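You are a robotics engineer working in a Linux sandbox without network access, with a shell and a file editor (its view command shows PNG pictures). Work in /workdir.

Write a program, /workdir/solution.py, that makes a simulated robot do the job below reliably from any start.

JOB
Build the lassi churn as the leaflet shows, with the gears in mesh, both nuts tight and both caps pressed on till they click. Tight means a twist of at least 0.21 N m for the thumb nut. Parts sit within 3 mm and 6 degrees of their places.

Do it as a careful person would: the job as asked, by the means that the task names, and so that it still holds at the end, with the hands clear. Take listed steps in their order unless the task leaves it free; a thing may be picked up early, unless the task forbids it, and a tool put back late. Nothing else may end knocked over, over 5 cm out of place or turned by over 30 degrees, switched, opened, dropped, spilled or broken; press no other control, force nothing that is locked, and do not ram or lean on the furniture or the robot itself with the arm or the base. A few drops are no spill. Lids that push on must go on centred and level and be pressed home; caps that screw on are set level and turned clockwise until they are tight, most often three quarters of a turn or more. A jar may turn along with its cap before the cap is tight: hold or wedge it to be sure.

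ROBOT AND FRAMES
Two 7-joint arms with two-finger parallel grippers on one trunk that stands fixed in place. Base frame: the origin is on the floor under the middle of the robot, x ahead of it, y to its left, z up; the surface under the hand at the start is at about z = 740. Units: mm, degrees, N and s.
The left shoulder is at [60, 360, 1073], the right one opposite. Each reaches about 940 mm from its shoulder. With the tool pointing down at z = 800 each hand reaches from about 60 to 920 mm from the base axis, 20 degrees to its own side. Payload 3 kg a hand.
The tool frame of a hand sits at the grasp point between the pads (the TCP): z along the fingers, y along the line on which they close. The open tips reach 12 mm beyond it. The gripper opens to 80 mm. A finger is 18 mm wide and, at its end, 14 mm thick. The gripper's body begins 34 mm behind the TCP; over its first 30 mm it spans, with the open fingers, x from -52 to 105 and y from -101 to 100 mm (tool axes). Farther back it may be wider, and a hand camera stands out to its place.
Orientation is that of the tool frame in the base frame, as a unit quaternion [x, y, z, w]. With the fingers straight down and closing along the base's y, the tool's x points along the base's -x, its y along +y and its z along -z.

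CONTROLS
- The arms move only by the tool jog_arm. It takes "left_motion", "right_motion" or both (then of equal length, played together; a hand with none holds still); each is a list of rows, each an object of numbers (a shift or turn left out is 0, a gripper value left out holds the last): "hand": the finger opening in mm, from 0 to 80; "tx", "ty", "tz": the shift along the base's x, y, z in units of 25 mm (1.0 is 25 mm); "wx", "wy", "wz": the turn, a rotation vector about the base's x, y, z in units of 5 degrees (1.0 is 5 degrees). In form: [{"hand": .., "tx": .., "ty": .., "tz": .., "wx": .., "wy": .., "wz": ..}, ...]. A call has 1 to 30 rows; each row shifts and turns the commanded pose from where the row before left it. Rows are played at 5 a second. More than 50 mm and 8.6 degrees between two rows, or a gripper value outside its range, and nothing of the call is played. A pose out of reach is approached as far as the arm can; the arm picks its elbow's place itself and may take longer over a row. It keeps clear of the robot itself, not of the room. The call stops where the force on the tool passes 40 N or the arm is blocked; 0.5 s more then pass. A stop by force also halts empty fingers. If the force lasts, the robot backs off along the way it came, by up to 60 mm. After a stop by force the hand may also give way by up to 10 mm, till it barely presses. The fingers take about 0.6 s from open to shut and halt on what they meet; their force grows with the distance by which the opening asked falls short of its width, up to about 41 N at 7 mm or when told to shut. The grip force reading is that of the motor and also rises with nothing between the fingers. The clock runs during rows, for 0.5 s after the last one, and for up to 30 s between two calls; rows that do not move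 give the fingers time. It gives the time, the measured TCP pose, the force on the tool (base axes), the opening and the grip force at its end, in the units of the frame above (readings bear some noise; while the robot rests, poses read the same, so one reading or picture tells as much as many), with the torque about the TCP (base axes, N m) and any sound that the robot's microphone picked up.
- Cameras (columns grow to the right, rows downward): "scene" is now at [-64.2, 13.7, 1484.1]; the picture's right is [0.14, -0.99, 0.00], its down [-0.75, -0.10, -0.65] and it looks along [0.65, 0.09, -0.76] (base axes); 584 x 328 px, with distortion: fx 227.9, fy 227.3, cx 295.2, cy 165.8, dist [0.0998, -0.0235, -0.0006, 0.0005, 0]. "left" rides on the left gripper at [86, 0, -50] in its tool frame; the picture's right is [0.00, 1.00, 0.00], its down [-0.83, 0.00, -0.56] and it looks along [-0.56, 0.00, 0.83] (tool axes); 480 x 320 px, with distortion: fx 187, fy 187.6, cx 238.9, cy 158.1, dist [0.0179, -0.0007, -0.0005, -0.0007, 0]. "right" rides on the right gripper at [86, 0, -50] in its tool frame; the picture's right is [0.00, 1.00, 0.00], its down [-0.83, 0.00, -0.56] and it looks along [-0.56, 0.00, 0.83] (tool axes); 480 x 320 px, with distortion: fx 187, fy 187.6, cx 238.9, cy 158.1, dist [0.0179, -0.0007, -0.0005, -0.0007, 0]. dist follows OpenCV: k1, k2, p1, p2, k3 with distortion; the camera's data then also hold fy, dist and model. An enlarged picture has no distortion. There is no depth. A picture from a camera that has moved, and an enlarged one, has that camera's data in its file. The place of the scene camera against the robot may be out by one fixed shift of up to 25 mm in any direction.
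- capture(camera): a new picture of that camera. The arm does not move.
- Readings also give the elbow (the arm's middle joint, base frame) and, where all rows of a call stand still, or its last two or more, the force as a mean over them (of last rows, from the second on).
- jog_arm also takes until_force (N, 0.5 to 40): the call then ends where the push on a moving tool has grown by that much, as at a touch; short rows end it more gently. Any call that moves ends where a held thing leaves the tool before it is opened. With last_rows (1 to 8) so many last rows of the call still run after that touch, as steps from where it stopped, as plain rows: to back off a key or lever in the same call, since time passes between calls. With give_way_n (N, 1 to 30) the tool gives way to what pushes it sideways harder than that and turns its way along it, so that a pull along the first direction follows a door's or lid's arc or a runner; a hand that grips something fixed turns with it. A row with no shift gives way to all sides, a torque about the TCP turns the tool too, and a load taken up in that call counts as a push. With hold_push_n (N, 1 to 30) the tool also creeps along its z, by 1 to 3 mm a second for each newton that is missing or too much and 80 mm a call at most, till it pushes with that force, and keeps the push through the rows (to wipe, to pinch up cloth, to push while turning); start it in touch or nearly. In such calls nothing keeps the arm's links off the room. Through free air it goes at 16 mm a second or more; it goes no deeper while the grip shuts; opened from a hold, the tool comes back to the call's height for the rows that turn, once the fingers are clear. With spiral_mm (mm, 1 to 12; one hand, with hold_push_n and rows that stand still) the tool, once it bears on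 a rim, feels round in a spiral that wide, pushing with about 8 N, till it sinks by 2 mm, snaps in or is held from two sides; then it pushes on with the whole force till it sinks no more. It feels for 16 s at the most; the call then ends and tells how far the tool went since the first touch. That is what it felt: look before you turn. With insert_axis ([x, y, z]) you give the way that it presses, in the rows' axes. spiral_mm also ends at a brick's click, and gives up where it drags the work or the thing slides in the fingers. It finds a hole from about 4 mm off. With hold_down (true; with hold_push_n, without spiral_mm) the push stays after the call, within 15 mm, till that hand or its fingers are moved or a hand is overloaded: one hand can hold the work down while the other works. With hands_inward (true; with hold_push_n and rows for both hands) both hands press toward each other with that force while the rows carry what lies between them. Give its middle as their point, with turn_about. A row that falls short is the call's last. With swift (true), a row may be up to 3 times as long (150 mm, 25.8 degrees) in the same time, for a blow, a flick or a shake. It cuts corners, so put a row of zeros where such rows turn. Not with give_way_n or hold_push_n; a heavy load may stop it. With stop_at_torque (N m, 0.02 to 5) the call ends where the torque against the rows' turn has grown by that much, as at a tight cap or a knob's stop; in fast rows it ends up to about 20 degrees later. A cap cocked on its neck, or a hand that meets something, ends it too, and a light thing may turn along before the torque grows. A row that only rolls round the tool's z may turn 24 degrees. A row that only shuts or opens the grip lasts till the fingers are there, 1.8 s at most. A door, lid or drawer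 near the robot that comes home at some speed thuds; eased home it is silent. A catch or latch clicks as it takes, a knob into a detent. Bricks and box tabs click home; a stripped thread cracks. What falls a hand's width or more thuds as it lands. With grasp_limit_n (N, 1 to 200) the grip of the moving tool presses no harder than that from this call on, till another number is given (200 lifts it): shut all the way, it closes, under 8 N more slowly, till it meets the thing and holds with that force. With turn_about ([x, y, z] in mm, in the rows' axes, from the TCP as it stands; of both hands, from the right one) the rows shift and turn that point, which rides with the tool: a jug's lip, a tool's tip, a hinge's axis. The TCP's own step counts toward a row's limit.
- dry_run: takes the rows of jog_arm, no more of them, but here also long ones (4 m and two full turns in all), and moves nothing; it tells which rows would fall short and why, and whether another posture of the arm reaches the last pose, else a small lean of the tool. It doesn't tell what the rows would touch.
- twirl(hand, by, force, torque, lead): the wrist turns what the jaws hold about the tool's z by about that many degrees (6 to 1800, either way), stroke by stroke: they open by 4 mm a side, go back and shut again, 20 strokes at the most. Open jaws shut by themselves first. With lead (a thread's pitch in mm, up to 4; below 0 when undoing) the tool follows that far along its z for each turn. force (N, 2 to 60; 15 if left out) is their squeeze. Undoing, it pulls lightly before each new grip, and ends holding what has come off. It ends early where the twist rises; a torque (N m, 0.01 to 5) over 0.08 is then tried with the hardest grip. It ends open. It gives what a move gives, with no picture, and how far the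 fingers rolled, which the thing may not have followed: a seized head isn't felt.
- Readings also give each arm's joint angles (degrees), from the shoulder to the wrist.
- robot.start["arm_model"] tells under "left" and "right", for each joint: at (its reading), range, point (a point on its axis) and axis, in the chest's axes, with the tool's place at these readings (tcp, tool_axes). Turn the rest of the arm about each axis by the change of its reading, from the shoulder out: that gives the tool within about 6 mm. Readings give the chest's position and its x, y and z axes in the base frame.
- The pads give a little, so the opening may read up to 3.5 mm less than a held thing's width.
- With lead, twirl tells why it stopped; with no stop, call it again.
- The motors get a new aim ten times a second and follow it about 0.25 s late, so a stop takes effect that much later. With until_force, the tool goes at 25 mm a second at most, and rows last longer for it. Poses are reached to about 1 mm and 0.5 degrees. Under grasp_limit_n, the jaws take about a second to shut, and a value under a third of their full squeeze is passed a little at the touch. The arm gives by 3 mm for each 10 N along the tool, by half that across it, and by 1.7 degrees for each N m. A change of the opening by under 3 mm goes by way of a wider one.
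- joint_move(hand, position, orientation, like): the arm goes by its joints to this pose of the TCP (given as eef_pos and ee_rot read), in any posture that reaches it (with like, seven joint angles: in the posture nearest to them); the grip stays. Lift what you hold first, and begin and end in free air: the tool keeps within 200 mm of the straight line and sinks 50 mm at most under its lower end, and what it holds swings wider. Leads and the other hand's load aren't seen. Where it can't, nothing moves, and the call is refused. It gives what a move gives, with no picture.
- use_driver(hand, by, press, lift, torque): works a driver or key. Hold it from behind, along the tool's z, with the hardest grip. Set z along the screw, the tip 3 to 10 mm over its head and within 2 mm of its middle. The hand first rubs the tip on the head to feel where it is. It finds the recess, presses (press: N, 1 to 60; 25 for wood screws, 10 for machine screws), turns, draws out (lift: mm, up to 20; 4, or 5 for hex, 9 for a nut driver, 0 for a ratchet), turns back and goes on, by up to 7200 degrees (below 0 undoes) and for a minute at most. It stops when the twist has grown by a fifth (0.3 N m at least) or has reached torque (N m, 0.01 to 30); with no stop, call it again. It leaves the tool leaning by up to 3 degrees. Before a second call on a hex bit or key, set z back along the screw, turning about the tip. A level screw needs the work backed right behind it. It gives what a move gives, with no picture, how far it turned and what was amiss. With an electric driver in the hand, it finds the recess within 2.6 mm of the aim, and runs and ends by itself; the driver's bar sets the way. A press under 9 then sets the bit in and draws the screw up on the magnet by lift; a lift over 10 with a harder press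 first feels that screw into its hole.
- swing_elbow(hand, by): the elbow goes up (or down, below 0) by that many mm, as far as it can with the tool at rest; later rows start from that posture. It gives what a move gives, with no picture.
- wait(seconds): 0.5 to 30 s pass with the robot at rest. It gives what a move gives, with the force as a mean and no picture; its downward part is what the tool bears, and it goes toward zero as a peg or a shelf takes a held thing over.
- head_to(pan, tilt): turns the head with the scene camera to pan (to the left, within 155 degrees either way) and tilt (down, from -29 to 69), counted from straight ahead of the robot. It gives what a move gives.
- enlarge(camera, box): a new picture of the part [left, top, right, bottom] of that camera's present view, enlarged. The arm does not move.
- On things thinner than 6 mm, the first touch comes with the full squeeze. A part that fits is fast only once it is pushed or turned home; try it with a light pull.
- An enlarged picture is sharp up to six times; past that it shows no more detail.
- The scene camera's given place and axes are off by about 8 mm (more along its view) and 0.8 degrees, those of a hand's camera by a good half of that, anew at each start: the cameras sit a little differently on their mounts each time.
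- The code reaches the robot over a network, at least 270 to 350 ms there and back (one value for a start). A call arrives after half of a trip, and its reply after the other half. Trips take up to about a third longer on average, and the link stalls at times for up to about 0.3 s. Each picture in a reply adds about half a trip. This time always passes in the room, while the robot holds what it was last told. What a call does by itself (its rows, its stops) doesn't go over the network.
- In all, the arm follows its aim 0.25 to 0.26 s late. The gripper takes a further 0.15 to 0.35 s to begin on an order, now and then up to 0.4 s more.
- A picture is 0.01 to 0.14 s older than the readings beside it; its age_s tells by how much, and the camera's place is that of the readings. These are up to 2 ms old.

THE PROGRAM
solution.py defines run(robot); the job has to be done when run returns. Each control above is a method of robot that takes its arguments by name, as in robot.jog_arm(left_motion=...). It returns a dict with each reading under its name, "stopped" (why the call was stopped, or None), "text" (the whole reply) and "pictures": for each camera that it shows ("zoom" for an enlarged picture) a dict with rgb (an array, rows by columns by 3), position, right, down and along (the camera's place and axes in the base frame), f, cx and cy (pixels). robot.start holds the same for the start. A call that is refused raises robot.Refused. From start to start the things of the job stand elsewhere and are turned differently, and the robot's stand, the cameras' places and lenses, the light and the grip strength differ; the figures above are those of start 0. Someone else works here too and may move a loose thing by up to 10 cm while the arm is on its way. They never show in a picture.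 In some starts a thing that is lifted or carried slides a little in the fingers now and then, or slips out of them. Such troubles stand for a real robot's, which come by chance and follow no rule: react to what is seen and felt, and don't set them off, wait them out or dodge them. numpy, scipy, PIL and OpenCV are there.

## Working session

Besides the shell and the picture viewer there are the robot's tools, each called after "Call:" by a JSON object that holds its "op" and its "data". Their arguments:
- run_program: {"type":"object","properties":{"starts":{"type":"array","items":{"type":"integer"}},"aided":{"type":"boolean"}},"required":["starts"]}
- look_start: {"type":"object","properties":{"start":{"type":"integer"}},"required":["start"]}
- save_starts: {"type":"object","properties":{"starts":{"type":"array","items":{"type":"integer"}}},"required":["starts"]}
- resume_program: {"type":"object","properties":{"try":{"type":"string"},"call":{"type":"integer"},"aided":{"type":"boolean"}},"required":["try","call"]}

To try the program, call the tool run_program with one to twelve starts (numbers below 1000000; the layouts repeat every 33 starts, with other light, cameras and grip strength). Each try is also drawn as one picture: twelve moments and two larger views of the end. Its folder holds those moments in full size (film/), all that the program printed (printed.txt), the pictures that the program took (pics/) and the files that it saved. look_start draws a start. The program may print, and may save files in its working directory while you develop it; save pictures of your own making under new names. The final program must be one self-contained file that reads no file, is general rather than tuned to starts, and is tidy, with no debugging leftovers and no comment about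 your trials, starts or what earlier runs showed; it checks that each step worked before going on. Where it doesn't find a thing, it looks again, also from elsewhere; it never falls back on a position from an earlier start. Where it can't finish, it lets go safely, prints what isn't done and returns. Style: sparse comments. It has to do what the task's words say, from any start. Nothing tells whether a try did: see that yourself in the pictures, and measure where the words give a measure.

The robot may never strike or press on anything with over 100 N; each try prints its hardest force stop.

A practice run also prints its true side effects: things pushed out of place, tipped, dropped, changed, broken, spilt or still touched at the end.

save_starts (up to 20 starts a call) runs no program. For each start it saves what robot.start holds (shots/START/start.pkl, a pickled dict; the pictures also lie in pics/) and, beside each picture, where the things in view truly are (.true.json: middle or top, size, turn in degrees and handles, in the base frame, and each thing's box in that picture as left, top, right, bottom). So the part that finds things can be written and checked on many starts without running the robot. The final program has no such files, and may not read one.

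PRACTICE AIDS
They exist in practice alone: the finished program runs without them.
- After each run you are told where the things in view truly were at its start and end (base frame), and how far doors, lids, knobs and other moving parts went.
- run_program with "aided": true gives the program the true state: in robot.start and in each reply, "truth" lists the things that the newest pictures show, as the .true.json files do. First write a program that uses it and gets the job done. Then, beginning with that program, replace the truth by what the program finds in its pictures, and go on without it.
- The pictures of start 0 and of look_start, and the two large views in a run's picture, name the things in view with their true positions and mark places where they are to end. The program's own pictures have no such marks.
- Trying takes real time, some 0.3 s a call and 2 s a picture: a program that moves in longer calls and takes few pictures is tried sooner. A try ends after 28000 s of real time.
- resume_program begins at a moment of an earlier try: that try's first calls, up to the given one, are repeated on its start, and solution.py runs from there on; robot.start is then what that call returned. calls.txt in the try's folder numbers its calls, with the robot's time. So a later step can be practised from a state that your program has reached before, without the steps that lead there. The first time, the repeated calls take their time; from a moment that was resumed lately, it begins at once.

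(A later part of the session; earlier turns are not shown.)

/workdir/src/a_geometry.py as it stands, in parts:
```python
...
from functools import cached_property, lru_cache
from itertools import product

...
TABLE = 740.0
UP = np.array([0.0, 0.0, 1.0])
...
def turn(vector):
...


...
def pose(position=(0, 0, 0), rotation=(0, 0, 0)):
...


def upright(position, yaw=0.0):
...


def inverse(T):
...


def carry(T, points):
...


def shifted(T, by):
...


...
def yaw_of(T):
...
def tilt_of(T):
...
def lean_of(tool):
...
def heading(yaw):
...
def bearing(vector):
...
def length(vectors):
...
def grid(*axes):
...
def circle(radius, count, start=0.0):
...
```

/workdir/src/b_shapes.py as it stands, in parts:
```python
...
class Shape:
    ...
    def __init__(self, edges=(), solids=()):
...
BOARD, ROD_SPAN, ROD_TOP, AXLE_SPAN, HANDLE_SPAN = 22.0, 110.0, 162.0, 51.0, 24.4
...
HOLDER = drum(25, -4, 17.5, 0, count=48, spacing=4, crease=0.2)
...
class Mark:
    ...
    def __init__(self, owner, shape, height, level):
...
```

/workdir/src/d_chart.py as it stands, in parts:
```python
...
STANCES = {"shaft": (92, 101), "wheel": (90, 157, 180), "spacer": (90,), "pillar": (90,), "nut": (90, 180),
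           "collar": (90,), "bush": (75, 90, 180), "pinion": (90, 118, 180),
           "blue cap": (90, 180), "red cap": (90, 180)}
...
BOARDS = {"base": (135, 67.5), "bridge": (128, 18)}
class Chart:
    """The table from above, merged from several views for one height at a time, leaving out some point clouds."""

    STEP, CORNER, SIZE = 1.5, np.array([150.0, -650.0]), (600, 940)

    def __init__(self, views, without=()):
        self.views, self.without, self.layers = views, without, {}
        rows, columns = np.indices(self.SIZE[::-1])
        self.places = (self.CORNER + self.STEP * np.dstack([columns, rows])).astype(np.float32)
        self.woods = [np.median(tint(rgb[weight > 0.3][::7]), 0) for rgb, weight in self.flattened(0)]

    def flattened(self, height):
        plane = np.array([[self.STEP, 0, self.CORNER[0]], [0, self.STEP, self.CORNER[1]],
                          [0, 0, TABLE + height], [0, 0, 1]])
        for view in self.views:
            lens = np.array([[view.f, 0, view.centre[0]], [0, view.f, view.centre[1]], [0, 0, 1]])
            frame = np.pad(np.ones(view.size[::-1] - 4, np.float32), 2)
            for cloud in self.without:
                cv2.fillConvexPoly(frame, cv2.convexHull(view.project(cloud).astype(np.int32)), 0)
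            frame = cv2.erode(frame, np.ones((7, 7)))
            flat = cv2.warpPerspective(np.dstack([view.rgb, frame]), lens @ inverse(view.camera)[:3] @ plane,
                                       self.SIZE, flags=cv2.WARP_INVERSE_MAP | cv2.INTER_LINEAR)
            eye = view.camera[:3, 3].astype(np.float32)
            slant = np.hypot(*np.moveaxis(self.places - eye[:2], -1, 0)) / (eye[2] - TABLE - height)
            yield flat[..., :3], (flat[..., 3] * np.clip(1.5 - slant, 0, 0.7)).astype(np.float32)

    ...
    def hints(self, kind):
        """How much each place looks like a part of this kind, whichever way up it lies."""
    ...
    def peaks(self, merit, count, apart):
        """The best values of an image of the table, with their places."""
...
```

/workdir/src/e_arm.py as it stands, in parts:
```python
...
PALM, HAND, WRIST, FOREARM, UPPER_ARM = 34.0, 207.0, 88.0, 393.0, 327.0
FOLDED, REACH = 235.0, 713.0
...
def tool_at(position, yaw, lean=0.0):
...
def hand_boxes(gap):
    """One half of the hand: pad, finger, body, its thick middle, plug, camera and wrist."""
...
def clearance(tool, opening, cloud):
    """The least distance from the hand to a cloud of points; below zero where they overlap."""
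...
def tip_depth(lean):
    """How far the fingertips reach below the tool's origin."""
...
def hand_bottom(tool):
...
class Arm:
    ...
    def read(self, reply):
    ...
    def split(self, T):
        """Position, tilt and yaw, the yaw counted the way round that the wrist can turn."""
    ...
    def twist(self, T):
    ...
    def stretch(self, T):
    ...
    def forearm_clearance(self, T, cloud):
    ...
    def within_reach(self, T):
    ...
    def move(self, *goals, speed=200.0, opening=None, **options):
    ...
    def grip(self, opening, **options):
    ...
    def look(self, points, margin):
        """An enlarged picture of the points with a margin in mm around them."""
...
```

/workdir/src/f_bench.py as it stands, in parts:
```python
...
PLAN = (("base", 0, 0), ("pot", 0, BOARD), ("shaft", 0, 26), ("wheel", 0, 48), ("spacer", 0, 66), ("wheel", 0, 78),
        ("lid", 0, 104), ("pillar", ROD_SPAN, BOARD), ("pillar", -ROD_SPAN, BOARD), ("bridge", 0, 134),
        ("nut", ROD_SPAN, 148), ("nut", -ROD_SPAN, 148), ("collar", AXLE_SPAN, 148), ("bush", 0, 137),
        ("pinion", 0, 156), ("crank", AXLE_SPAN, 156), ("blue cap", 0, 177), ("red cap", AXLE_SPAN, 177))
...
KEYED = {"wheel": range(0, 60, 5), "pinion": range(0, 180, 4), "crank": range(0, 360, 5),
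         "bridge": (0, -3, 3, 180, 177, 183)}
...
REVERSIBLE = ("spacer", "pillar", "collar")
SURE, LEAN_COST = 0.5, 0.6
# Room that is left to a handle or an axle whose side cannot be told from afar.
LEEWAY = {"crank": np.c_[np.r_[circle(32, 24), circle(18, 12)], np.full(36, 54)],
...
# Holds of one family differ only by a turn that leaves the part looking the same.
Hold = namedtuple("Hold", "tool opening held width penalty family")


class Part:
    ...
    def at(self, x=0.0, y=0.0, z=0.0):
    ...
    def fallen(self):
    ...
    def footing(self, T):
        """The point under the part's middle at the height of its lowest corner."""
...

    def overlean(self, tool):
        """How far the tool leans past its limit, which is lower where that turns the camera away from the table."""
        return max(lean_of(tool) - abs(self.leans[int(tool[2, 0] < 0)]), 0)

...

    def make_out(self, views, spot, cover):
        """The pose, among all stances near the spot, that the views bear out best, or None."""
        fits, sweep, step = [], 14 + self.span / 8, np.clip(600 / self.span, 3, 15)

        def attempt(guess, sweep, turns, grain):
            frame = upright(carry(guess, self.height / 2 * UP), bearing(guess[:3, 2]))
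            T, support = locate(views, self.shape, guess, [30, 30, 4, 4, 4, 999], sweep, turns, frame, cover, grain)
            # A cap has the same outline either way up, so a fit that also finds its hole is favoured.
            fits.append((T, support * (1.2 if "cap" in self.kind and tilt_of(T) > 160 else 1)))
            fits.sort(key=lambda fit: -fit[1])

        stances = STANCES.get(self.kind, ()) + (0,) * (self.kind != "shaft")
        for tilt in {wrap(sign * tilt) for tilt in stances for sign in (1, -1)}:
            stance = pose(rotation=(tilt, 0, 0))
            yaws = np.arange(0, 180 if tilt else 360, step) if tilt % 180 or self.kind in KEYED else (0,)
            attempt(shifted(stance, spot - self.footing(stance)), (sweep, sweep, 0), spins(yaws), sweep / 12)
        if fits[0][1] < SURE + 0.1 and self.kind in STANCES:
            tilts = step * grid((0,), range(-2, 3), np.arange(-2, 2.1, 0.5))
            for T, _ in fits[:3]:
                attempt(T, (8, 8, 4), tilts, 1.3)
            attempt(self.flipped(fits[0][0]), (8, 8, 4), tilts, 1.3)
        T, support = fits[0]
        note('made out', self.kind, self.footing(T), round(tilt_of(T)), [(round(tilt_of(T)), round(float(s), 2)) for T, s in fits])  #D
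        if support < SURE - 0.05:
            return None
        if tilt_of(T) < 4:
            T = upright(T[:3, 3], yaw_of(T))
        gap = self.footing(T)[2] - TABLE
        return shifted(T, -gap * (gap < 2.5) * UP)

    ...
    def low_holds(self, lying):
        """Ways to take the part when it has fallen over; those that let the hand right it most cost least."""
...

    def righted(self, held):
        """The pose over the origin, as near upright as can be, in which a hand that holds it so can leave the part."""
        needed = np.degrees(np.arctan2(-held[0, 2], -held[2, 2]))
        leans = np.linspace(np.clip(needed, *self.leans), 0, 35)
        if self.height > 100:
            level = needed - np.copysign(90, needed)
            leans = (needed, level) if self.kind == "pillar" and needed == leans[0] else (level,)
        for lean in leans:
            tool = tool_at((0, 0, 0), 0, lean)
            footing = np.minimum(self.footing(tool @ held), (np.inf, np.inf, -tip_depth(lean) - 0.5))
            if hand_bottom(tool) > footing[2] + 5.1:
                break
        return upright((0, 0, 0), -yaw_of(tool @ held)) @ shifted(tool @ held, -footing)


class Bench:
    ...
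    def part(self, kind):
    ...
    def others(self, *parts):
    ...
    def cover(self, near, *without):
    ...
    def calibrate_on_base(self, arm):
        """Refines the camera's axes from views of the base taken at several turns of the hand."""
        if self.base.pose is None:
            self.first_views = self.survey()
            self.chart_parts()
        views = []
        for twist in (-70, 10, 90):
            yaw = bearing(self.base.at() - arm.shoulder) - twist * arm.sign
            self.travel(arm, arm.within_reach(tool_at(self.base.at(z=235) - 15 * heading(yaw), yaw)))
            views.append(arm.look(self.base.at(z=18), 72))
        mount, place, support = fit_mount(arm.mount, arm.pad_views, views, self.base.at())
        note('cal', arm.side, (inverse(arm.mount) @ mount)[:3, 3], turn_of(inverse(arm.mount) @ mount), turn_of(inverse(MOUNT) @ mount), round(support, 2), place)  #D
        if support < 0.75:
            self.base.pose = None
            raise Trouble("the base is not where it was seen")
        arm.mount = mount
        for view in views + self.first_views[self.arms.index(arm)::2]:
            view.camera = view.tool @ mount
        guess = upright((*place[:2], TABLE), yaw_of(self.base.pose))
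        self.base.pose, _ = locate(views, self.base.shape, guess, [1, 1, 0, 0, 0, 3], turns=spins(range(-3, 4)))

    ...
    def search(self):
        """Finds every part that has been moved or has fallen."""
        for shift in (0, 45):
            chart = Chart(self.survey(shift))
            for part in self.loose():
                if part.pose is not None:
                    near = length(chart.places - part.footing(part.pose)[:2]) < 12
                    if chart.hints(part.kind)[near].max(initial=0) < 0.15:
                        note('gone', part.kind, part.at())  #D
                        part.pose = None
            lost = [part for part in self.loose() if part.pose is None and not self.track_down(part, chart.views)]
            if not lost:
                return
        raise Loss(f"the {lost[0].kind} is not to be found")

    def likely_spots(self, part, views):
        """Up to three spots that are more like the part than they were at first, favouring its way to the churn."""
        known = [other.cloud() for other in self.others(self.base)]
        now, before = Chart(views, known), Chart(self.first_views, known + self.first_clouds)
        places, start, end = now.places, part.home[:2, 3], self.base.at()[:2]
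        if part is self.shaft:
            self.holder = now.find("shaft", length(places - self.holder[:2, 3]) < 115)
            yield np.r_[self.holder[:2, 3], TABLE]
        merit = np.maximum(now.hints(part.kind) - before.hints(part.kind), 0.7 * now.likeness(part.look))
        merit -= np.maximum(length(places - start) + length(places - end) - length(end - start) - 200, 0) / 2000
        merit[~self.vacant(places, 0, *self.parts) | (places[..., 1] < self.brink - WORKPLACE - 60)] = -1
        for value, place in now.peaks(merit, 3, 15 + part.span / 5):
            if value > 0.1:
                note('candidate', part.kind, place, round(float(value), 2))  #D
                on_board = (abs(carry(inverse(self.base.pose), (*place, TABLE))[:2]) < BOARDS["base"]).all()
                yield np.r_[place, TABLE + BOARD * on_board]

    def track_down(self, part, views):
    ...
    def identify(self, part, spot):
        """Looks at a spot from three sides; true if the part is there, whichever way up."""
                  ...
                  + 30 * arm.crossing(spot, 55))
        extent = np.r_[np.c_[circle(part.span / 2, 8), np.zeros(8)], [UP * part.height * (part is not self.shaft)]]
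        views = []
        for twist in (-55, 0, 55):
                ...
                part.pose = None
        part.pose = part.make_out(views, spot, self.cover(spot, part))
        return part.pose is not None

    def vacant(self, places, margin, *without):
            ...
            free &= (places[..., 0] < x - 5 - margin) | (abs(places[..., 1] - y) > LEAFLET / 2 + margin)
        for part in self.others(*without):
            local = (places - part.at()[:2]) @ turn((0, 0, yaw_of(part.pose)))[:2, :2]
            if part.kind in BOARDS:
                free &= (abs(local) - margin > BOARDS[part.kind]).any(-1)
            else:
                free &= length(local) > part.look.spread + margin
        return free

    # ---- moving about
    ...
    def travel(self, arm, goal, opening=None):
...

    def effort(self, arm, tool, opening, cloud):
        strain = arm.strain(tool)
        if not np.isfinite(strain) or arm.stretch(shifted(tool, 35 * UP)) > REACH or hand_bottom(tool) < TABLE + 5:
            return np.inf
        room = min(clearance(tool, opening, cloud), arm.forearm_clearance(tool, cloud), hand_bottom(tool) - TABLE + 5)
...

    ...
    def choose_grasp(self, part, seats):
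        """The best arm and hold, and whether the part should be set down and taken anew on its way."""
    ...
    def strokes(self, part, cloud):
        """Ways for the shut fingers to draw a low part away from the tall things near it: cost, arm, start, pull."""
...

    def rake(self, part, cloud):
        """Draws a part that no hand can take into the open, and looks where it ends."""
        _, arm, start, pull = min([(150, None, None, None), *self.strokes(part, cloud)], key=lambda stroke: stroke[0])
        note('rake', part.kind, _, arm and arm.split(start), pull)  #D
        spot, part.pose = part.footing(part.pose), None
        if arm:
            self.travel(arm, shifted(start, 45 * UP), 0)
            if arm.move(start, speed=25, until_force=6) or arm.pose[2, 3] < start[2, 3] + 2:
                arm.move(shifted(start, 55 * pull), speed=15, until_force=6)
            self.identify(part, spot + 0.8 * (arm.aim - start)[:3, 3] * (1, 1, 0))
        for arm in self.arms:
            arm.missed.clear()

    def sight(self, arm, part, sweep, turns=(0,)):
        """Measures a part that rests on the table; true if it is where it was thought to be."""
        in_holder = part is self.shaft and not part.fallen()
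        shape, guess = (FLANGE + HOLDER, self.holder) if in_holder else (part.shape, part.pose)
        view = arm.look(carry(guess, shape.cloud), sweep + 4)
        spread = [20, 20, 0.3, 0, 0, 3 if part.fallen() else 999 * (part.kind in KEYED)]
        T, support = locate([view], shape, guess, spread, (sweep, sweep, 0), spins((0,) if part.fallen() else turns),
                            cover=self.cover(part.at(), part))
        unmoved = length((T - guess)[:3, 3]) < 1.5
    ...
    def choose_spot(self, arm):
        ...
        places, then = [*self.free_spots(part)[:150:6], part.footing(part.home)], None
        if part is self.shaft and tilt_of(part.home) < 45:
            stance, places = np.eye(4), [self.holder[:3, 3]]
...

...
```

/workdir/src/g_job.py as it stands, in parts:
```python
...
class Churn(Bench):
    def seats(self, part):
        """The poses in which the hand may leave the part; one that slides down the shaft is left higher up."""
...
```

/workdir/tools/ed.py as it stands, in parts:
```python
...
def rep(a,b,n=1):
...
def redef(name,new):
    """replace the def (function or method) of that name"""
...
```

```bash
cd /workdir && cat tools/state.py; cat > tools/world.py <<'E'
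"""world(n, index): a bench of layout n with the parts before index fitted"""
exec(open('/workdir/tools/common.py').read())
np.set_printoptions(precision=0)
LAY=pickle.load(open('/workdir/view/layouts.pkl','rb')); BR=pickle.load(open("/workdir/view/brinks.pkl","rb"))
class R0:
    class Refused(Exception): pass
    start=pickle.load(open('/workdir/shots/0/start.pkl','rb'))
_H={}
def world(n,index):
    b=Churn(R0); P,b.leaflets=LAY[n]; b.brink=BR[n][0]
    for p,(T,y) in zip(b.parts,P):
        p.pose=p.home=upright(T[:3,3],y) if p.kind in KEYED else T
    b.holder=b.shaft.pose; b.base.fitted=True
    for p in b.parts[1:index]: p.pose=upright(b.base.at(p.offset,z=p.level),yaw_of(b.base.pose)); p.fitted=True
    p=b.parts[index]
    if p.kind not in _H: _H[p.kind]=p.holds
    p.__dict__['holds']=_H[p.kind]
    return b,p
IDX={k:i for i,(k,_,_) in enumerate(PLAN)}
E
cat > /tmp/t.py <<'E'
exec(open('/workdir/tools/world.py').read())
def why(b,p,holds):
    cloud=b.cloud(p.at(z=p.height/2),p); out=[]
    for h in holds:
        T=p.pose@h.tool
        for a in b.arms:
            st=max(a.stretch(T),a.stretch(shifted(T,35*UP)))
            if st>760 or abs(a.twist(T))>156: continue
            c,f,hb=clearance(T,h.opening,cloud),a.forearm_clearance(T,cloud),hand_bottom(T)-TABLE
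            out.append((max(st-REACH,0)+max(2-min(c,f),0)+max(5-hb,0),a.side,a.split(T)[3:],round(lean_of(T)),'st',round(a.stretch(T)),round(st),'c',round(c),'f',round(f),'hb',round(hb),h.opening,round(h.penalty),round(b.effort(a,T,h.opening,cloud),0)))
    for o in sorted(out,key=lambda o:o[0])[:6]: print(*o)
b,p=world(16,IDX['collar']); p.pose=upright((940,-239,TABLE)); print(b.leaflets,b.brink,b.arms[1].shoulder); why(b,p,[h for h in p.holds if h.opening<80])
b,p=world(14,IDX['bush']); print(b.leaflets,b.holder[:2,3])
for yaw in (0,30,60,90,120):
    S=upright((0,0,0),yaw)@pose(rotation=(90,0,0)); p.pose=shifted(S,(807,85,TABLE)-p.footing(S)); print('axis',bearing(p.pose[:3,2])); why(b,p,p.low_holds(p.pose)) if yaw in(60,120) else 0
    print(sorted(round(x[0]) for x in b.strokes(p,b.cloud(p.at(),p)) if np.isfinite(x[0]))[:3])
print([(n,round(LAY[n][1][0][0])) for n in LAY])
E
OMP_NUM_THREADS=1 python3 /tmp/t.py
```

```text
exec(open('/workdir/tools/common.py').read())
np.set_printoptions(precision=1)
class R0:
    class Refused(Exception): pass
    start=pickle.load(open('/workdir/shots/0/start.pkl','rb'))
def state(run,kind,nth=0):
    L=pickle.load(open(f'/workdir/runs/{run}/log.pkl','rb'))
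    S=[pickle.loads(s) for c,s in L['cps']]
    b=Churn(R0)
    S=[s for s in S if [p.kind for p,d in zip(b.parts,s['parts']) if not d['fitted']][0]==kind]; s=S[nth]
    vars(b).update(s['bench'])
    for p,d in zip(b.parts,s['parts']): vars(p).update({k:d[k] for k in ('pose','home','staged','fitted') if k in d})
    for a,d in zip(b.arms,s['arms']): vars(a).update(d)
    return b,[p for p in b.parts if not p.fitted][0]
[array([838.,   4.]), array([ 836., -659.])] 448.0 [  60. -360. 1073.]
18.872797745298676 right [ -8. -47. 170.] 48 st 714 714 c -16 f 34 hb 5 46 12 inf
20.48888053055549 right [ -8. -47. 170.] 48 st 719 719 c -12 f 34 hb 5 46 0 inf
21.242141742267023 right [-16. -45. 160.] 48 st 717 717 c -15 f 34 hb 5 46 12 inf
21.882699980661222 right [ -7. -41. 170.] 42 st 716 716 c -17 f 34 hb 12 46 12 inf
21.903619257062758 right [ -0. -48. 180.] 48 st 713 713 c -20 f 34 hb 5 46 12 inf
22.632502787124707 right [ -0. -42. 180.] 42 st 714 714 c -19 f 34 hb 12 46 12 inf
[array([ 838., -514.]), array([840., 176.])] [758. 379.]
axis -90.0
[237, 243, 254]
axis -60.00000000000001
[239, 244, 245]
axis -30.00000000000001
0 left [ -18.  -31. -210.] 36 st 638 638 c 2 f 14 hb 21 45 65 66.0
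2.931008709459661 left [ -20.  -34. -210.] 39 st 635 635 c -1 f 34 hb 17 45 66 184.0
3.816477136761705 left [ -8. -13. -30.] 15 st 676 676 c -2 f 2 hb 34 45 60 172.0
4.143094537224556 left [ -6. -10. -30.] 12 st 684 684 c -2 f 11 hb 40 45 59 174.0
5.170248740849502 left [ -5.  -8. -30.] 9 st 693 693 c -3 f 21 hb 46 45 57 179.0
5.924405055371722 left [ -3.  -5. -30.] 6 st 702 702 c -4 f 28 hb 52 45 56 184.0
[239, 245, 245]
axis -3.508354649267438e-15
[241, 245, 245]
axis 29.999999999999993
4.615932019722777 left [  6. -10.  30.] 12 st 695 695 c -3 f 1 hb 40 45 59 181.0
5.411701936889813 left [ 4. -8. 30.] 9 st 701 701 c -3 f 12 hb 46 45 57 185.0
6.085742466067472 left [ 3. -5. 30.] 6 st 707 707 c -4 f 22 hb 52 45 56 193.0
6.747243372851926 left [ 1. -3. 30.] 3 st 713 713 c -5 f 31 hb 54 45 54 inf
8.919551190938137 left [   6.  -10. -150.] 12 st 695 695 c -7 f 1 hb 45 45 54 207.0
8.919551190938193 left [   4.   -8. -150.] 9 st 701 701 c -7 f 12 hb 47 45 53 206.0
[239, 246, 255]
[(0, 832), (11, 884), (18, 936), (5, 885), (1, 836), (10, 838), (12, 834), (13, 836), (14, 838), (2, 837), (3, 842), (4, 836), (6, 834), (7, 836), (8, 886), (9, 828), (27, 886), (26, 836), (25, 886), (24, 837), (23, 837), (22, 837), (21, 885), (20, 837), (19, 888), (17, 836), (16, 838), (15, 836), (32, 838), (31, 837), (30, 838), (29, 837), (28, 837)]
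```

View /workdir/runs/027_start115/film.png

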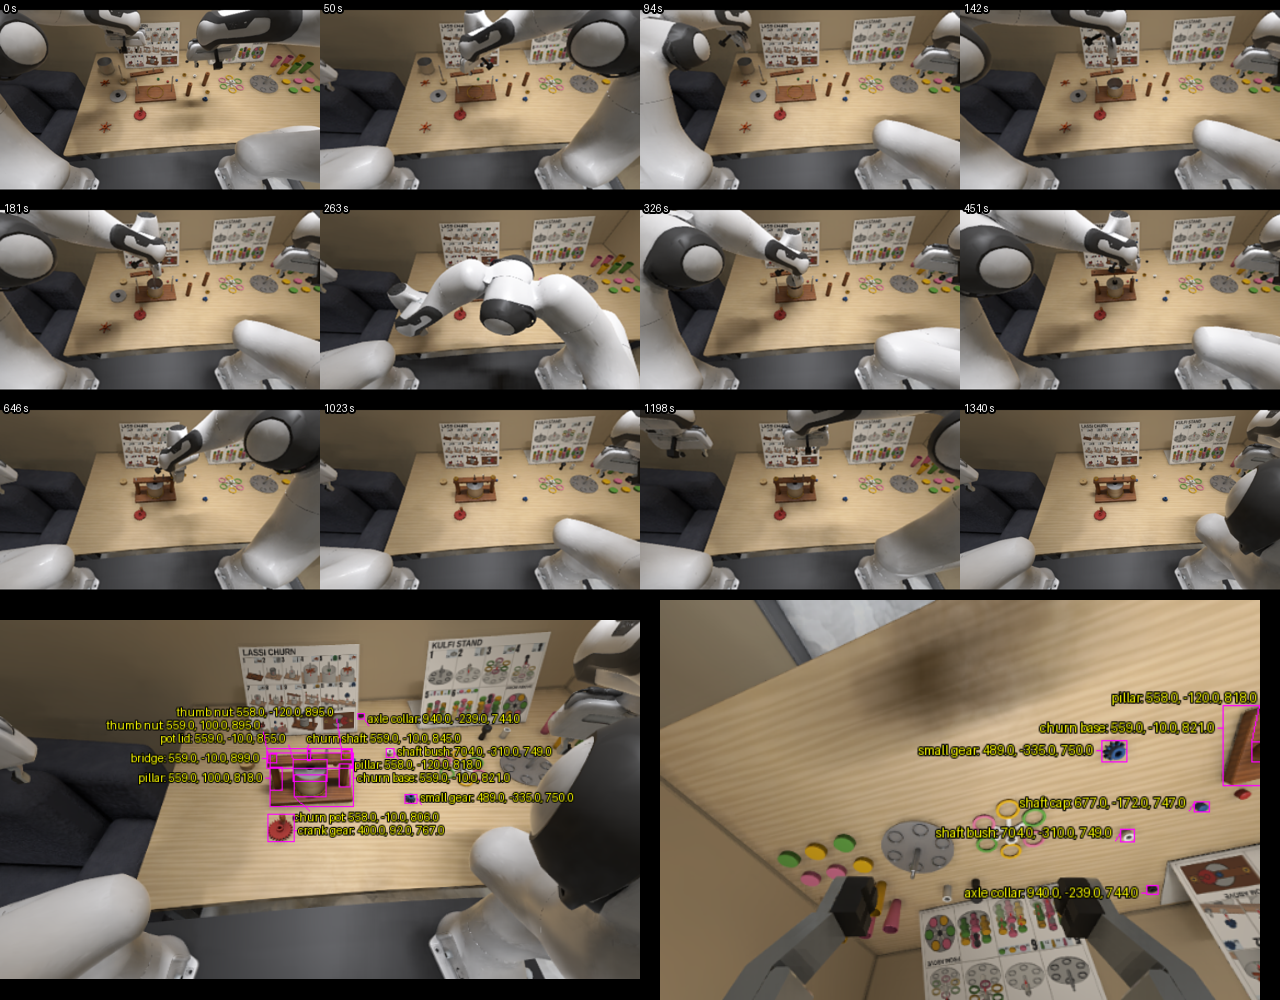

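```bash
cd /workdir && cat > /tmp/t.py <<'E'
import glob,re,numpy as np
def vec(s): return np.array([float(x) for x in re.search(r'\[([^\]]*)\]',s).group(1).split()])
M=[];S=[];seen=set()
for f in sorted(glob.glob('/workdir/runs/*/notes.txt')):
    st=f.split('start')[1].split('/')[0]; L=open(f).read().splitlines(); last={}; pend=None
    for l in L:
        m=re.match(r'(?:\. )?\[(\d+) (\d+)s\] +(.*)',l)
        if not m: continue
        t=int(m.group(2)); s=m.group(3)
        g=re.match(r'grasp ([a-z ]+?) (left|right) (\[.*)',s)
        if g and not pend: last[g.group(1)]=vec(g.group(3))[:2]
        if s.startswith('gripped'): tg=t
        g=re.match(r'TROUBLE the ([a-z ]+) (slipped|is no longer)',s)
        if g: pend=(g.group(1),g.group(2),t-tg if g.group(2)=='slipped' else 0)
        g=re.match(r'made out ([a-z ]+?) (\[.*?\]) (\d+)',s)
        if g and pend and g.group(1)==pend[0] and float(re.search(r', ([\d.]+)\)',s).group(1))>.5 and pend[0] in last:
            d=round(float(np.linalg.norm(vec(g.group(2))[:2]-last[pend[0]])))
            if (st,pend[:2],d//10) not in seen: (S if pend[1]=='slipped' else M).append(f'{st}:{pend[0]} {d}mm'+(f' t{g.group(3)} {pend[2]}s' if pend[1]=='slipped' else ''))
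            seen.add((st,pend[:2],d//10)); pend=None
        if s.startswith('===') and pend: (S if pend[1]=='slipped' else M).append(f'{st}:{pend[0]} ? {pend[2]}s'); pend=None
print('; '.join(M)); print(); print('; '.join(S))
E
python3 /tmp/t.py
cat > tools/mc.py <<'E'
"""mc.py seed count: share of moved or fallen parts that no hand can get at"""
exec(open('/workdir/tools/world.py').read())
N=[]
def note(*a,**k): N.append(a)
def rk(s,part,cloud): N.append(('rake',min([999]+[x[0] for x in s.strokes(part,cloud)])))
Churn.rake=rk
def case(seed):
    g=np.random.default_rng(seed); n=int(g.integers(33)); i=int(g.integers(1,18)); b,p=world(n,i); mode=('move','fall')[seed%2]
    if mode=='fall' and p.kind not in STANCES: return
    for _ in range(60):
        if mode=='move': T=shifted(p.home,g.uniform(40,100)*heading(g.uniform(0,360)))
        else:
            S=upright((0,0,0),g.uniform(0,360))@pose(rotation=(g.choice(STANCES[p.kind]),0,0))
            T=shifted(S,np.r_[p.home[:2,3],TABLE]+(g.exponential(30)+p.height/3)*heading(g.uniform(0,360))-p.footing(S))
        c=carry(T,HOLDER.cloud if p is b.shaft and mode=='move' else p.shape.cloud)
        if b.vacant(c[:,:2],8 if mode=='move' else 0,p).all() and c[:,0].min()>300 and (p is b.shaft and mode=='move' or length((c-b.holder[:3,3])[:,:2]).min()>28):
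            p.pose=T
            if p is b.shaft and mode=='move': b.holder=T
            return b,p,mode,n
if __name__=='__main__' and len(sys.argv)>2:
    out=[]
    seeds=range(int(sys.argv[1]),int(sys.argv[2])) if sys.argv[1]!='list' else [int(x) for x in sys.argv[2:]]
    for seed in seeds:
        c=case(seed)
        if not c: continue
        b,p,mode,n=c; N.clear()
        try: b.choose_grasp(p,b.seats(p)); r='ok'
        except Trouble: r='rake' if N[-1][1]<150 else 'X'
        out.append((mode,r))
        if r=='X' or sys.argv[1]=='list': print(seed,n,mode,p.kind,p.footing(p.pose)[:2],round(tilt_of(p.pose)),r,round(N[-1][-1]),flush=True)
    import collections; print(sorted(collections.Counter(out).items()))
E
export OMP_NUM_THREADS=1; (timeout 560 python3 tools/mc.py 0 500 > /tmp/mc1 2>&1 &); timeout 560 python3 tools/mc.py 500 1000 > /tmp/mc2 2>&1; sleep 5; cat /tmp/mc1 /tmp/mc2 | sed 's/  */ /g; s/\. / /g' | tr '\n' ';'
```

```text
1:nut ? 0s; 1:blue cap 52mm; 16:spacer 91mm; 14:red cap 6mm; 40:crank ? 0s; 21:nut 78mm; 23:bridge 121mm; 24:spacer 99mm; 26:wheel 94mm; 28:lid 87mm; 60:wheel 65mm; 66:wheel 76mm; 68:wheel 59mm; 70:lid 91mm; 72:pot 133mm; 75:bridge 20mm

1:nut ? 2s; 13:bridge ? 4s; 42:spacer ? 6s; 1:lid 1mm t1 3s; 1:bridge 45mm t1 3s; 11:spacer 241mm t0 4s; 11:lid 12mm t1 5s; 11:nut 64mm t0 5s; 16:pillar 3mm t0 2s; 42:pot 49mm t0 3s; 42:nut 1mm t0 2s; 12:pillar 285mm t0 7s; 2:pillar 6mm t0 3s; 4:lid 2mm t1 5s; 4:pinion 1mm t0 2s; 40:pillar 582mm t90 9s; 45:pillar 4mm t0 4s; 47:pillar 1mm t0 2s; 47:crank 441mm t0 8s; 47:crank 9mm t0 5s; 52:collar 261mm t0 6s; 20:bridge 72mm t0 4s; 20:nut 2mm t0 3s; 21:pillar 311mm t90 6s; 26:bridge 187mm t0 6s; 48:nut 5mm t1 5s; 48:pinion 129mm t0 6s; 58:bridge 46mm t0 5s; 60:red cap 3mm t1 6s; 104:nut 2mm t0 3s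; 104:pinion 30mm t0 5s; 93:nut 1mm t0 3s
91 24 fall wheel [855 317.] 90 X 999;126 9 move pot [985 412.] 0 X 999;211 5 fall pillar [779 81.] 90 X 240;250 13 move spacer [912 457.] 0 X 369;305 10 fall bush [ 919 -294.] 75 X 230;323 27 fall wheel [555 434.] 90 X 999;353 5 fall pinion [ 959 -181.] 90 X 999;420 20 move pinion [ 960 -222.] 0 X 999;476 25 move pot [969 411.] 0 X 999;497 6 fall pillar [813 -16.] 90 X 204;[(('fall', 'X'), 6), (('fall', 'ok'), 180), (('fall', 'rake'), 3), (('move', 'X'), 4), (('move', 'ok'), 246)];521 5 fall pinion [ 935 -185.] 118 X 999;563 7 fall spacer [557 235.] 90 X 223;597 22 fall bush [532 -35.] 90 X 182;710 13 move spacer [897 406.] 0 X 416;785 24 fall pillar [ 951 -310.] 90 X 999;897 9 fall collar [ 913 -204.] 90 X 394;914 28 move bush [ 864 -206.] 0 X 291;991 16 fall collar [ 914 -294.] 90 X 337;[(('fall', 'X'), 6), (('fall', 'ok'), 184), (('fall', 'rake'), 7), (('move', 'X'), 2), (('move', 'ok'), 248)];
```

```bash
cd /workdir && cat > /tmp/t.py <<'E'
import sys; sys.argv=sys.argv[:1]
exec(open('/workdir/tools/mc.py').read())
def viol(b,a,T,op,cloud):
    st=a.stretch(T)
    if st>735 or abs(a.twist(T))>156: return 99,
    hb=min(hand_bottom(T),carry(T,[(x,y,-PALM) for x in(-20,20) for y in(-103,103)])[:,2].min())-TABLE
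    if hb<0: return 99,
    c,f=clearance(T,op,cloud),a.forearm_clearance(T,cloud)
    return round(max(st-REACH,2-min(c,f),5-hb),1),round(st),round(c),round(f),round(hb),round(lean_of(T)),op
def presses(b,p):
    own=p.cloud(); top=own[own[:,2]>own[:,2].max()-1.5].mean(0)
    for yaw,lean,roll,side in grid(range(0,360,15),range(-54,55,9),(0,8),(-1,0,1)):
        if roll and not side: continue
        T=tool_at(top,yaw,lean)@pose(rotation=(roll*side,0,0))
        yield T@pose((-8*np.sign(lean),-48*side,-12)),80*abs(side)
C=[]
b,p=world(16,IDX['collar']); p.pose=upright((940,-239,TABLE)); C.append((b,p,'115',16))
b,p=world(14,IDX['bush']); S=upright((0,0,0),128)@pose(rotation=(90,0,0)); p.pose=shifted(S,(807,85,TABLE)-p.footing(S)); C.append((b,p,'113',14))
C+=[case(s) for s in(91,126,211,250,305,323,353,420,476,497,521,563,597,710,785,897,914,991)]
for b,p,m,n in C:
    cloud=b.cloud(p.at(z=p.height/2),p); H=p.low_holds(p.pose) if p.fallen() else p.holds
    print(m,n,p.kind,p.footing(p.pose)[:2],'hold',*min([(99,)]+[viol(b,a,p.pose@h.tool,h.opening,cloud) for h in H for a in b.arms]),'| press',*min(viol(b,a,T,op,cloud) for T,op in presses(b,p) for a in b.arms))
E
OMP_NUM_THREADS=1 python3 /tmp/t.py
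```

```text
115 16 collar [ 940. -239.] hold 13.0 726 -11 34 5 48 80 | press 11.4 719 -9 34 4 54 80
113 14 bush [807.  85.] hold 8.8 699 -7 4 40 12 45 | press -19.4 630 21 34 45 37 80
fall 24 wheel [855. 317.] hold 0.6 706 1 34 68 6 80 | press -28.0 588 30 34 56 54 80
move 9 pot [985. 412.] hold 99 | press -5.2 708 18 34 38 54 80
fall 5 pillar [779.  81.] hold 6.7 702 -5 5 10 27 50 | press -12.8 696 19 15 66 8 80
move 13 spacer [912. 457.] hold 4.8 703 2 34 0 30 80 | press -11.5 690 13 34 19 45 80
fall 10 bush [ 919. -294.] hold 4.9 709 -3 34 8 27 45 | press -24.7 687 27 34 51 27 80
fall 27 wheel [555. 434.] hold 2.0 357 0 34 24 48 80 | press -28.0 346 30 34 46 36 80
fall 5 pinion [ 959. -181.] hold 99 | press 0.2 713 5 34 29 54 80
move 20 pinion [ 960. -222.] hold 11.9 725 17 34 15 48 80 | press -2.5 710 8 34 15 54 80
move 25 pot [969. 411.] hold 7.4 720 30 34 62 30 24.5 | press -21.1 692 30 34 38 54 80
fall 6 pillar [813. -16.] hold 19.3 704 -17 34 10 27 50 | press -16.8 665 19 34 46 36 0
fall 5 pinion [ 935. -185.] hold -2.0 711 5 23 11 48 56.5 | press -18.9 694 21 34 33 54 80
fall 7 spacer [557. 235.] hold 4.9 468 -3 18 45 9 34.0 | press -11.3 514 13 34 27 45 80
fall 22 bush [532. -35.] hold 3.7 519 -2 34 5 48 45 | press -13.3 634 15 34 22 54 80
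move 13 spacer [897. 406.] hold 4.4 717 -2 34 5 48 80 | press 2.5 699 0 34 2 37 80
fall 24 pillar [ 951. -310.] hold 99 | press -12.6 696 15 34 35 45 80
fall 9 collar [ 913. -204.] hold 26.4 731 -24 34 28 18 46 | press 5.0 704 -3 34 9 36 80
move 28 bush [ 864. -206.] hold 2.3 713 0 34 38 30 45 | press -8.5 636 10 34 18 54 80
fall 16 collar [ 914. -294.] hold 13.0 683 -11 34 6 48 46 | press -20.0 693 25 34 28 27 80
```

```bash
cd /workdir && cp -r src bak/src_0610 && cat > /tmp/e.py <<'E'
exec(open('/workdir/tools/ed.py').read())
rep('''Hold = namedtuple("Hold", "tool opening held width penalty family")
''','''Hold = namedtuple("Hold", "tool opening held width penalty family")
Touch = namedtuple("Touch", "manner tool opening penalty")
''')
rep('''SURE, LEAN_COST = 0.5, 0.6
''','''SURE, LEAN_COST, DRAW = 0.5, 0.6, 55.0
''')
redef('fallen','''
    def fallen(self, T=None):
        return tilt_of(self.pose if T is None else T) > (15 if self.kind == "shaft" else 45)
''')
rep("if part is self.shaft and tilt_of(part.home) < 45:","if part is self.shaft and not part.fallen(part.home):")
rep('''    def righted(self, held):
''','''    def touches(self):
        """Ways to lay hold of the part however it lies: a pinch at any turn, or a fingertip pressed on its top."""
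        own = self.cloud()
        top = own[own[:, 2] > own[:, 2].max() - 1.5]
        spots = [top.mean(0)] + [(top.mean(0) + top[np.argmax(top[:, :2] @ way)]) / 2 for way in circle(1, 6, 30)]
        for yaw, lean, side in grid(range(0, 360, 15), range(-54, 55, 9), (-1, 0, 1)):
            tool = tool_at(self.footing(self.pose) + (tip_depth(lean) + 3) * UP, yaw, lean)
            pinch = tool @ pose((0, side * (31 - self.span / 2), 0)), 80 if side else self.span + 20
            if self.fallen() and self.span < 60 and clearance(*pinch, own) > 2:
                yield Touch("pinch", *pinch, 10 + 10 * abs(side))
            tip = carry(tool, (8 * np.sign(lean), 50 * side, 12))
            for index, spot in enumerate(spots):
                yield Touch("press", shifted(tool, spot - tip), 80 * abs(side), 40 * self.fallen() + 20 * (index > 0))

    def hooks(self, pull):
        """Ways to set the shut fingers behind the part."""
        own = self.cloud()
        floors = [z for z in (own[:, 2].min(), TABLE + BOARD + 0.6) if z < own[:, 2].max() - 4]
        for floor, share, flip, lean in grid(floors, np.arange(0.1, 1, 0.2), (0, 180), range(-36, 37, 12)):
            spot = np.r_[self.at(z=share * self.height)[:2], floor + tip_depth(lean) + 1.5]
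            tool = tool_at(spot, bearing(pull) + flip, lean)
            while clearance(tool, 0, own) < 3:
                tool = shifted(tool, -2 * pull)
            yield Touch("hook", tool, 0, 30 * abs(share - 0.5) + abs(floor - floors[0]))

    def righted(self, held):
''')
redef('strokes','''
    def pulls(self, part, cloud):
        """The directions in which a part is best drawn away from tall things and toward the arms, with penalties."""
        own, tall, options = part.cloud(), cloud[cloud[:, 2] > TABLE + 30], []
        for pull in map(heading, range(0, 360, 20)):
            end = part.footing(part.pose) + DRAW * pull
            room = length((tall - end)[:, :2]).min(initial=120)
            distance = min(length((end - arm.shoulder)[:2]) for arm in self.arms)
            free = self.vacant(np.r_[own + DRAW / 2 * pull, own + DRAW * pull][:, :2], 0, part).mean()
            options.append(((max(distance, 760) - room) / 2 - 60 * free, pull))
        options.sort(key=lambda option: option[0])
        return [(cost - options[0][0], pull) for cost, pull in options[:7]]

    def strokes(self, part, cloud):
        """Ways to draw a part into the open: cost, arm, touch and direction."""
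        if part.cloud()[:, 2].max() > part.footing(part.pose)[2] + 100:
            return
        starts = sorted(product(self.arms, part.touches()),
                        key=lambda way: self.effort(way[0], way[1].tool, way[1].opening, cloud, 0) + way[1].penalty)
        for penalty, pull in self.pulls(part, cloud):
            for arm, touch in [*starts[:40], *product(self.arms, part.hooks(pull))]:
                effort = max(self.effort(arm, shifted(touch.tool, way * pull), touch.opening, cloud, 0) for way in (0, 30))
                yield effort + penalty + touch.penalty, arm, touch, pull
''')
redef('rake','''
    def rake(self, part, cloud):
        """Draws a part that no hand can take into the open, and looks where it ends."""
        _, arm, touch, pull = min([(220, None, None, None), *self.strokes(part, cloud)], key=lambda stroke: stroke[0])
        note('rake', part.kind, _, arm and (arm.side, touch.manner, touch.opening, arm.split(touch.tool)), pull)  #D
        spot, part.pose = part.footing(part.pose), None
        if arm:
            self.travel(arm, arm.within_reach(shifted(touch.tool, 45 * UP)), touch.opening)
            if arm.move(touch.tool, speed=25, until_force=6) or arm.pose[2, 3] < touch.tool[2, 3] + 3:
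                if touch.manner == "pinch":
                    arm.grip(0)
                feel = {"hold_push_n": 3, "insert_axis": [0, 0, -1]} if touch.manner == "press" else {"until_force": 6}
                note('touch', (arm.pose - touch.tool)[:3, 3], arm.force, arm.opening, arm.stop)  #D
                arm.move(shifted(arm.aim, DRAW * pull), speed=15, **feel)
                note('drawn', (arm.pose - touch.tool)[:3, 3], arm.force, arm.opening, arm.stop)  #D
                arm.aim = arm.pose
                arm.grip(touch.opening)
            self.identify(part, spot + 0.8 * (arm.aim - touch.tool)[:3, 3] * (1, 1, 0))
        for arm in self.arms:
            arm.missed.clear()
''')
rep('''    def effort(self, arm, tool, opening, cloud):
        strain = arm.strain(tool)
        if not np.isfinite(strain) or arm.stretch(shifted(tool, 35 * UP)) > REACH or hand_bottom(tool) < TABLE + 5:
''','''    def effort(self, arm, tool, opening, cloud, lift=35):
        strain = arm.strain(tool)
        if not np.isfinite(strain) or arm.stretch(shifted(tool, lift * UP)) > REACH or hand_bottom(tool) < TABLE + 5:
''')
# ---- ledges
rep('''    """The table from above, merged from several views for one height at a time, leaving out some point clouds."""
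''','''    """A floor from above, merged from several views for one height at a time, leaving out some point clouds."""
''')
rep('''    def __init__(self, views, without=()):
        self.views, self.without, self.layers = views, without, {}
''','''    def __init__(self, views, without=(), floor=TABLE):
        self.views, self.without, self.floor, self.layers = views, without, floor, {}
''')
rep("[0, 0, TABLE + height], [0, 0, 1]","[0, 0, self.floor + height], [0, 0, 1]")
rep("(eye[2] - TABLE - height)","(eye[2] - self.floor - height)")
redef('track_down','''
    def ledge_spots(self, part, views):
        """The likeliest spots in and on the churn."""
        if part is self.shaft:
            yield self.base.at(z=BOARD + 6)
        for ledge, level in ((self.part("pot"), TABLE + 112), (self.part("bridge"), TABLE + 148)):
            if ledge.fitted:
                chart = Chart(views, [other.cloud() for other in self.others() if other.at()[2] > level - 1], level)
                merit = np.where(ledge.covers(chart.places, 4), chart.hints(part.kind), -1)
                note('ledge', ledge.kind, [(round(float(v), 2), p) for v, p in chart.peaks(merit, 2, 40)])  #D
                yield from (np.r_[place, level] for value, place in chart.peaks(merit, 2, 40) if value > 0.2)

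    def track_down(self, part, views):
        part.staged = False
        spots = chain(self.likely_spots(part, views), self.ledge_spots(part, views))
        return any(self.identify(part, spot) for spot in spots)
''')
rep("from itertools import product","from itertools import chain, product")
rep('''        for part in self.others(*without):
            local = (places - part.at()[:2]) @ turn((0, 0, yaw_of(part.pose)))[:2, :2]
            if part.kind in BOARDS:
                free &= (abs(local) - margin > BOARDS[part.kind]).any(-1)
            else:
                free &= length(local) > part.look.spread + margin
        return free
''','''        for part in self.others(*without):
            free &= ~part.covers(places, margin)
        return free
''')
rep('''    def overlean(self, tool):
''','''    def covers(self, places, margin):
        local = (places - self.at()[:2]) @ turn((0, 0, yaw_of(self.pose)))[:2, :2]
        if self.kind in BOARDS:
            return (abs(local) - margin <= BOARDS[self.kind]).all(-1)
        return length(local) <= self.look.spread + margin

    def overlean(self, tool):
''')
rep('''                on_board = (abs(carry(inverse(self.base.pose), (*place, TABLE))[:2]) < BOARDS["base"]).all()
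                yield np.r_[place, TABLE + BOARD * on_board]
''','''                yield np.r_[place, TABLE + BOARD * self.base.covers(place, 0)]
''')
rep('''        stances = STANCES.get(self.kind, ()) + (0,) * (self.kind != "shaft")
''','''        stances = STANCES.get(self.kind, ()) + (0,) * (self.kind != "shaft")
        if leaning:
            stances, sweep = (22, 29, 36, 42, 47), 42
''')
rep("def make_out(self, views, spot, cover):","def make_out(self, views, spot, cover, leaning):")
rep('''        part.pose = part.make_out(views, spot, self.cover(spot, part))
        return part.pose is not None
''','''        T = part.make_out(views, spot, self.cover(spot, part), in_pot)
        if T is not None and all(length(part.footing(T) - other.at()) > 6 for other in self.others(part)):
            part.pose = T
        return part.pose is not None
''')
rep('''        extent = np.r_[np.c_[circle(part.span / 2, 8), np.zeros(8)], [UP * part.height * (part is not self.shaft)]]
''','''        in_pot = part is self.shaft and length(spot - self.base.at(z=BOARD)) < 10
        rim = np.c_[circle(part.span / 2, 8), np.full(8, 110 * in_pot)]
        extent = np.r_[rim, [UP * part.height * (part is not self.shaft)]]
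''')
rep('''        views = []
        for twist in (-55, 0, 55):
''','''        views, part.pose = [], None
        for twist in (-55, 0, 55):
''')
E
python3 /tmp/e.py && sed -i 's/N\[-1\]\[1\]<150/N[-1][1]<220/; s/^def rk.*/def rk(s,part,cloud): x=min([(999,None,Touch("-",0,0,0),(0,1))]+list(s.strokes(part,cloud)),key=lambda x:x[0]); N.append((x[2].manner+str(x[2].opening)+" "+str(round(bearing(x[3]))),x[0]))/; s/r,round(N\[-1\]\[-1\]),flush/r,N[-1][0],round(N[-1][-1]),flush/' tools/mc.py && cat > /tmp/t.py <<'E'
import sys; sys.argv=sys.argv[:1]
exec(open('/workdir/tools/mc.py').read())
C=[]
b,p=world(16,IDX['collar']); p.pose=upright((940,-239,TABLE)); C.append((b,p,'115',16))
b,p=world(14,IDX['bush']); S=upright((0,0,0),128)@pose(rotation=(90,0,0)); p.pose=shifted(S,(807,85,TABLE)-p.footing(S)); C.append((b,p,'113',14))
for b,p,m,n in C:
    t=time.time(); b.rake(p,b.cloud(p.at(),p)); print(m,N[-1],time.time()-t)
E
export OMP_NUM_THREADS=1; python3 /tmp/t.py; python3 tools/mc.py list 91 126 211 250 305 323 353 420 476 497 521 563 597 710 785 897 914 991; python3 tools/build.py dev
```

```text
115 ('press80 -120', np.float64(281.5958841128814)) 5.778332471847534
113 ('press80 180', np.float64(47.37980520462513)) 18.692999124526978
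91 24 fall wheel [855. 317.] 90 rake press80 140 41
126 9 move pot [985. 412.] 0 rake press80 -160 48
211 5 fall pillar [779.  81.] 90 rake press80 80 59
250 13 move spacer [912. 457.] 0 rake press80 140 38
305 10 fall bush [ 919. -294.] 75 rake pinch80 -160 54
323 27 fall wheel [555. 434.] 90 rake press80 -120 40
353 5 fall pinion [ 959. -181.] 90 rake press80 -140 129
420 20 move pinion [ 960. -222.] 0 rake press80 180 73
476 25 move pot [969. 411.] 0 rake press80 180 35
497 6 fall pillar [813. -16.] 90 rake press80 180 62
521 5 fall pinion [ 935. -185.] 118 rake press80 -140 74
563 7 fall spacer [557. 235.] 90 rake press80 60 73
597 22 fall bush [532. -35.] 90 rake pinch80 -140 32
710 13 move spacer [897. 406.] 0 rake press80 140 206
785 24 fall pillar [ 951. -310.] 90 rake press80 -160 77
897 9 fall collar [ 913. -204.] 90 X press80 -140 230
914 28 move bush [ 864. -206.] 0 rake press80 -160 42
991 16 fall collar [ 914. -294.] 90 rake press80 -140 60
[(('fall', 'X'), 1), (('fall', 'rake'), 11), (('move', 'rake'), 6)]
1945 lines
```

```bash
cd /workdir && cat > /tmp/e.py <<'E'
exec(open('/workdir/tools/ed.py').read())
rep('''        spots = [top.mean(0)] + [(top.mean(0) + top[np.argmax(top[:, :2] @ way)]) / 2 for way in circle(1, 6, 30)]
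        for yaw, lean, side in grid(range(0, 360, 15), range(-54, 55, 9), (-1, 0, 1)):
''','''        for yaw, lean, side in grid(range(0, 360, 10), range(-52, 53, 13), (-1, 0, 1)):
''')
rep('''            tip = carry(tool, (8 * np.sign(lean), 50 * side, 12))
            for index, spot in enumerate(spots):
                yield Touch("press", shifted(tool, spot - tip), 80 * abs(side), 40 * self.fallen() + 20 * (index > 0))
''','''            tip = carry(tool, (8 * np.sign(lean), 51 * side, 12))
            brim = top[np.argmax(top @ (carry(tool, -PALM * UP) - tip))]
            for share in (0, 0.6):
                press = shifted(tool, (1 - share) * top.mean(0) + share * brim - tip), 80 * abs(side)
                yield Touch("press", *press, 60 * self.fallen() + 40 * share)
''')
rep("[(220, None, None, None)","[(230, None, None, None)")
E
python3 /tmp/e.py; export OMP_NUM_THREADS=1; python3 /tmp/t.py; python3 tools/mc.py list 211 250 353 420 497 521 563 710 785 897 991 | cut -d' ' -f4- | tr '\n' ';'; python3 tools/build.py dev
```

```text
115 ('press80 -140', np.float64(259.90613342043775)) 4.697768211364746
113 ('pinch80 180', np.float64(55.85849464858161)) 10.768033027648926
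pillar [779.  81.] 90 rake hook0 -120 65;spacer [912. 457.] 0 rake press80 140 38;pinion [ 959. -181.] 90 rake press80 -140 150;pinion [ 960. -222.] 0 rake press80 180 81;pillar [813. -16.] 90 rake press80 180 84;pinion [ 935. -185.] 118 rake press80 -140 95;spacer [557. 235.] 90 rake press80 40 95;spacer [897. 406.] 0 rake press80 140 195;pillar [ 951. -310.] 90 rake press80 -160 99;collar [ 913. -204.] 90 X press80 -140 282;collar [ 914. -294.] 90 rake pinch80 180 80;(('fall', 'rake'), 7), (('move', 'rake'), 3)];1946 lines
```

```bash
cd /workdir && cat > /tmp/t2.py <<'E'
import sys; sys.argv=sys.argv[:1]
exec(open('/workdir/tools/mc.py').read())
b,p=world(16,IDX['collar']); p.pose=upright((940,-239,TABLE)); cloud=b.cloud(p.at(),p); a=b.arms[1]; out=[]
for t in p.touches():
    st=a.stretch(t.tool)
    if st>722: continue
    L=carry(inverse(t.tool),cloud); L[:,1]=abs(L[:,1]); B=hand_boxes(t.opening/2); o=np.maximum(B[:,:1]-L,L-B[:,1:]); d=length(np.maximum(o,0))+np.minimum(o.max(-1),0)
    k=np.unravel_index(d.argmin(),d.shape)
    out.append((-d.min(),a.split(t.tool),round(a.twist(t.tool)),round(st),round(hand_bottom(t.tool)-TABLE),t.penalty,d.min(1),L[k[1]],cloud[k[1]]))
for o in sorted(out,key=lambda o:o[0])[:8]: print(*o[1:])
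E
OMP_NUM_THREADS=1 python3 /tmp/t2.py
```

```text
[ 894. -217.  761.   45.  -26.   60.] 5 701 -38 0 [-2. -3.  7.  2.  3. 31. 20.] [  8.  49. -10.] [ 844. -204.  761.]
[ 891. -209.  761.   40.  -33.   50.] -5 686 -39 24.0 [-1. -2. -2. -4. -3. 17. 51.] [-23.  16. -38.] [ 868. -210.  803.]
[ 892. -223.  762.   37.  -13.   70.] 16 720 -13 0 [-5.  2. 10.  2. -3. 35. 20.] [ 4. 49. -2.] [ 844. -210.  761.]
[ 884. -228.  761.   49.  -18.   70.] 16 710 -39 24.0 [-6. 10. 25. 19. 18. 47. -4.] [ 3. 46.  5.] [ 842. -210.  756.]
[ 884. -228.  761.   49.  -18. -110.] -164 710 6 24.0 [-6. 10. 25. 19. 44.  1. -4.] [-3. 46.  5.] [ 842. -210.  756.]
[ 885. -222.  762.   37.  -13.   70.] 15 713 -13 24.0 [-6.  8. 11.  3. -2. 34. 25.] [ 2. 47.  6.] [ 842. -204.  756.]
[ 888. -213.  762.   34.  -20.   60.] 5 702 -13 24.0 [-6.  2.  0. -5. -6. 22. 36.] [ 3. 49. -1.] [ 844. -191.  761.]
[ 886. -216.  761.   45.  -26.   60.] 5 694 -39 24.0 [-6.  2.  9.  5.  5. 31. 25.] [-0. 49.  1.] [ 844. -191.  761.]
```

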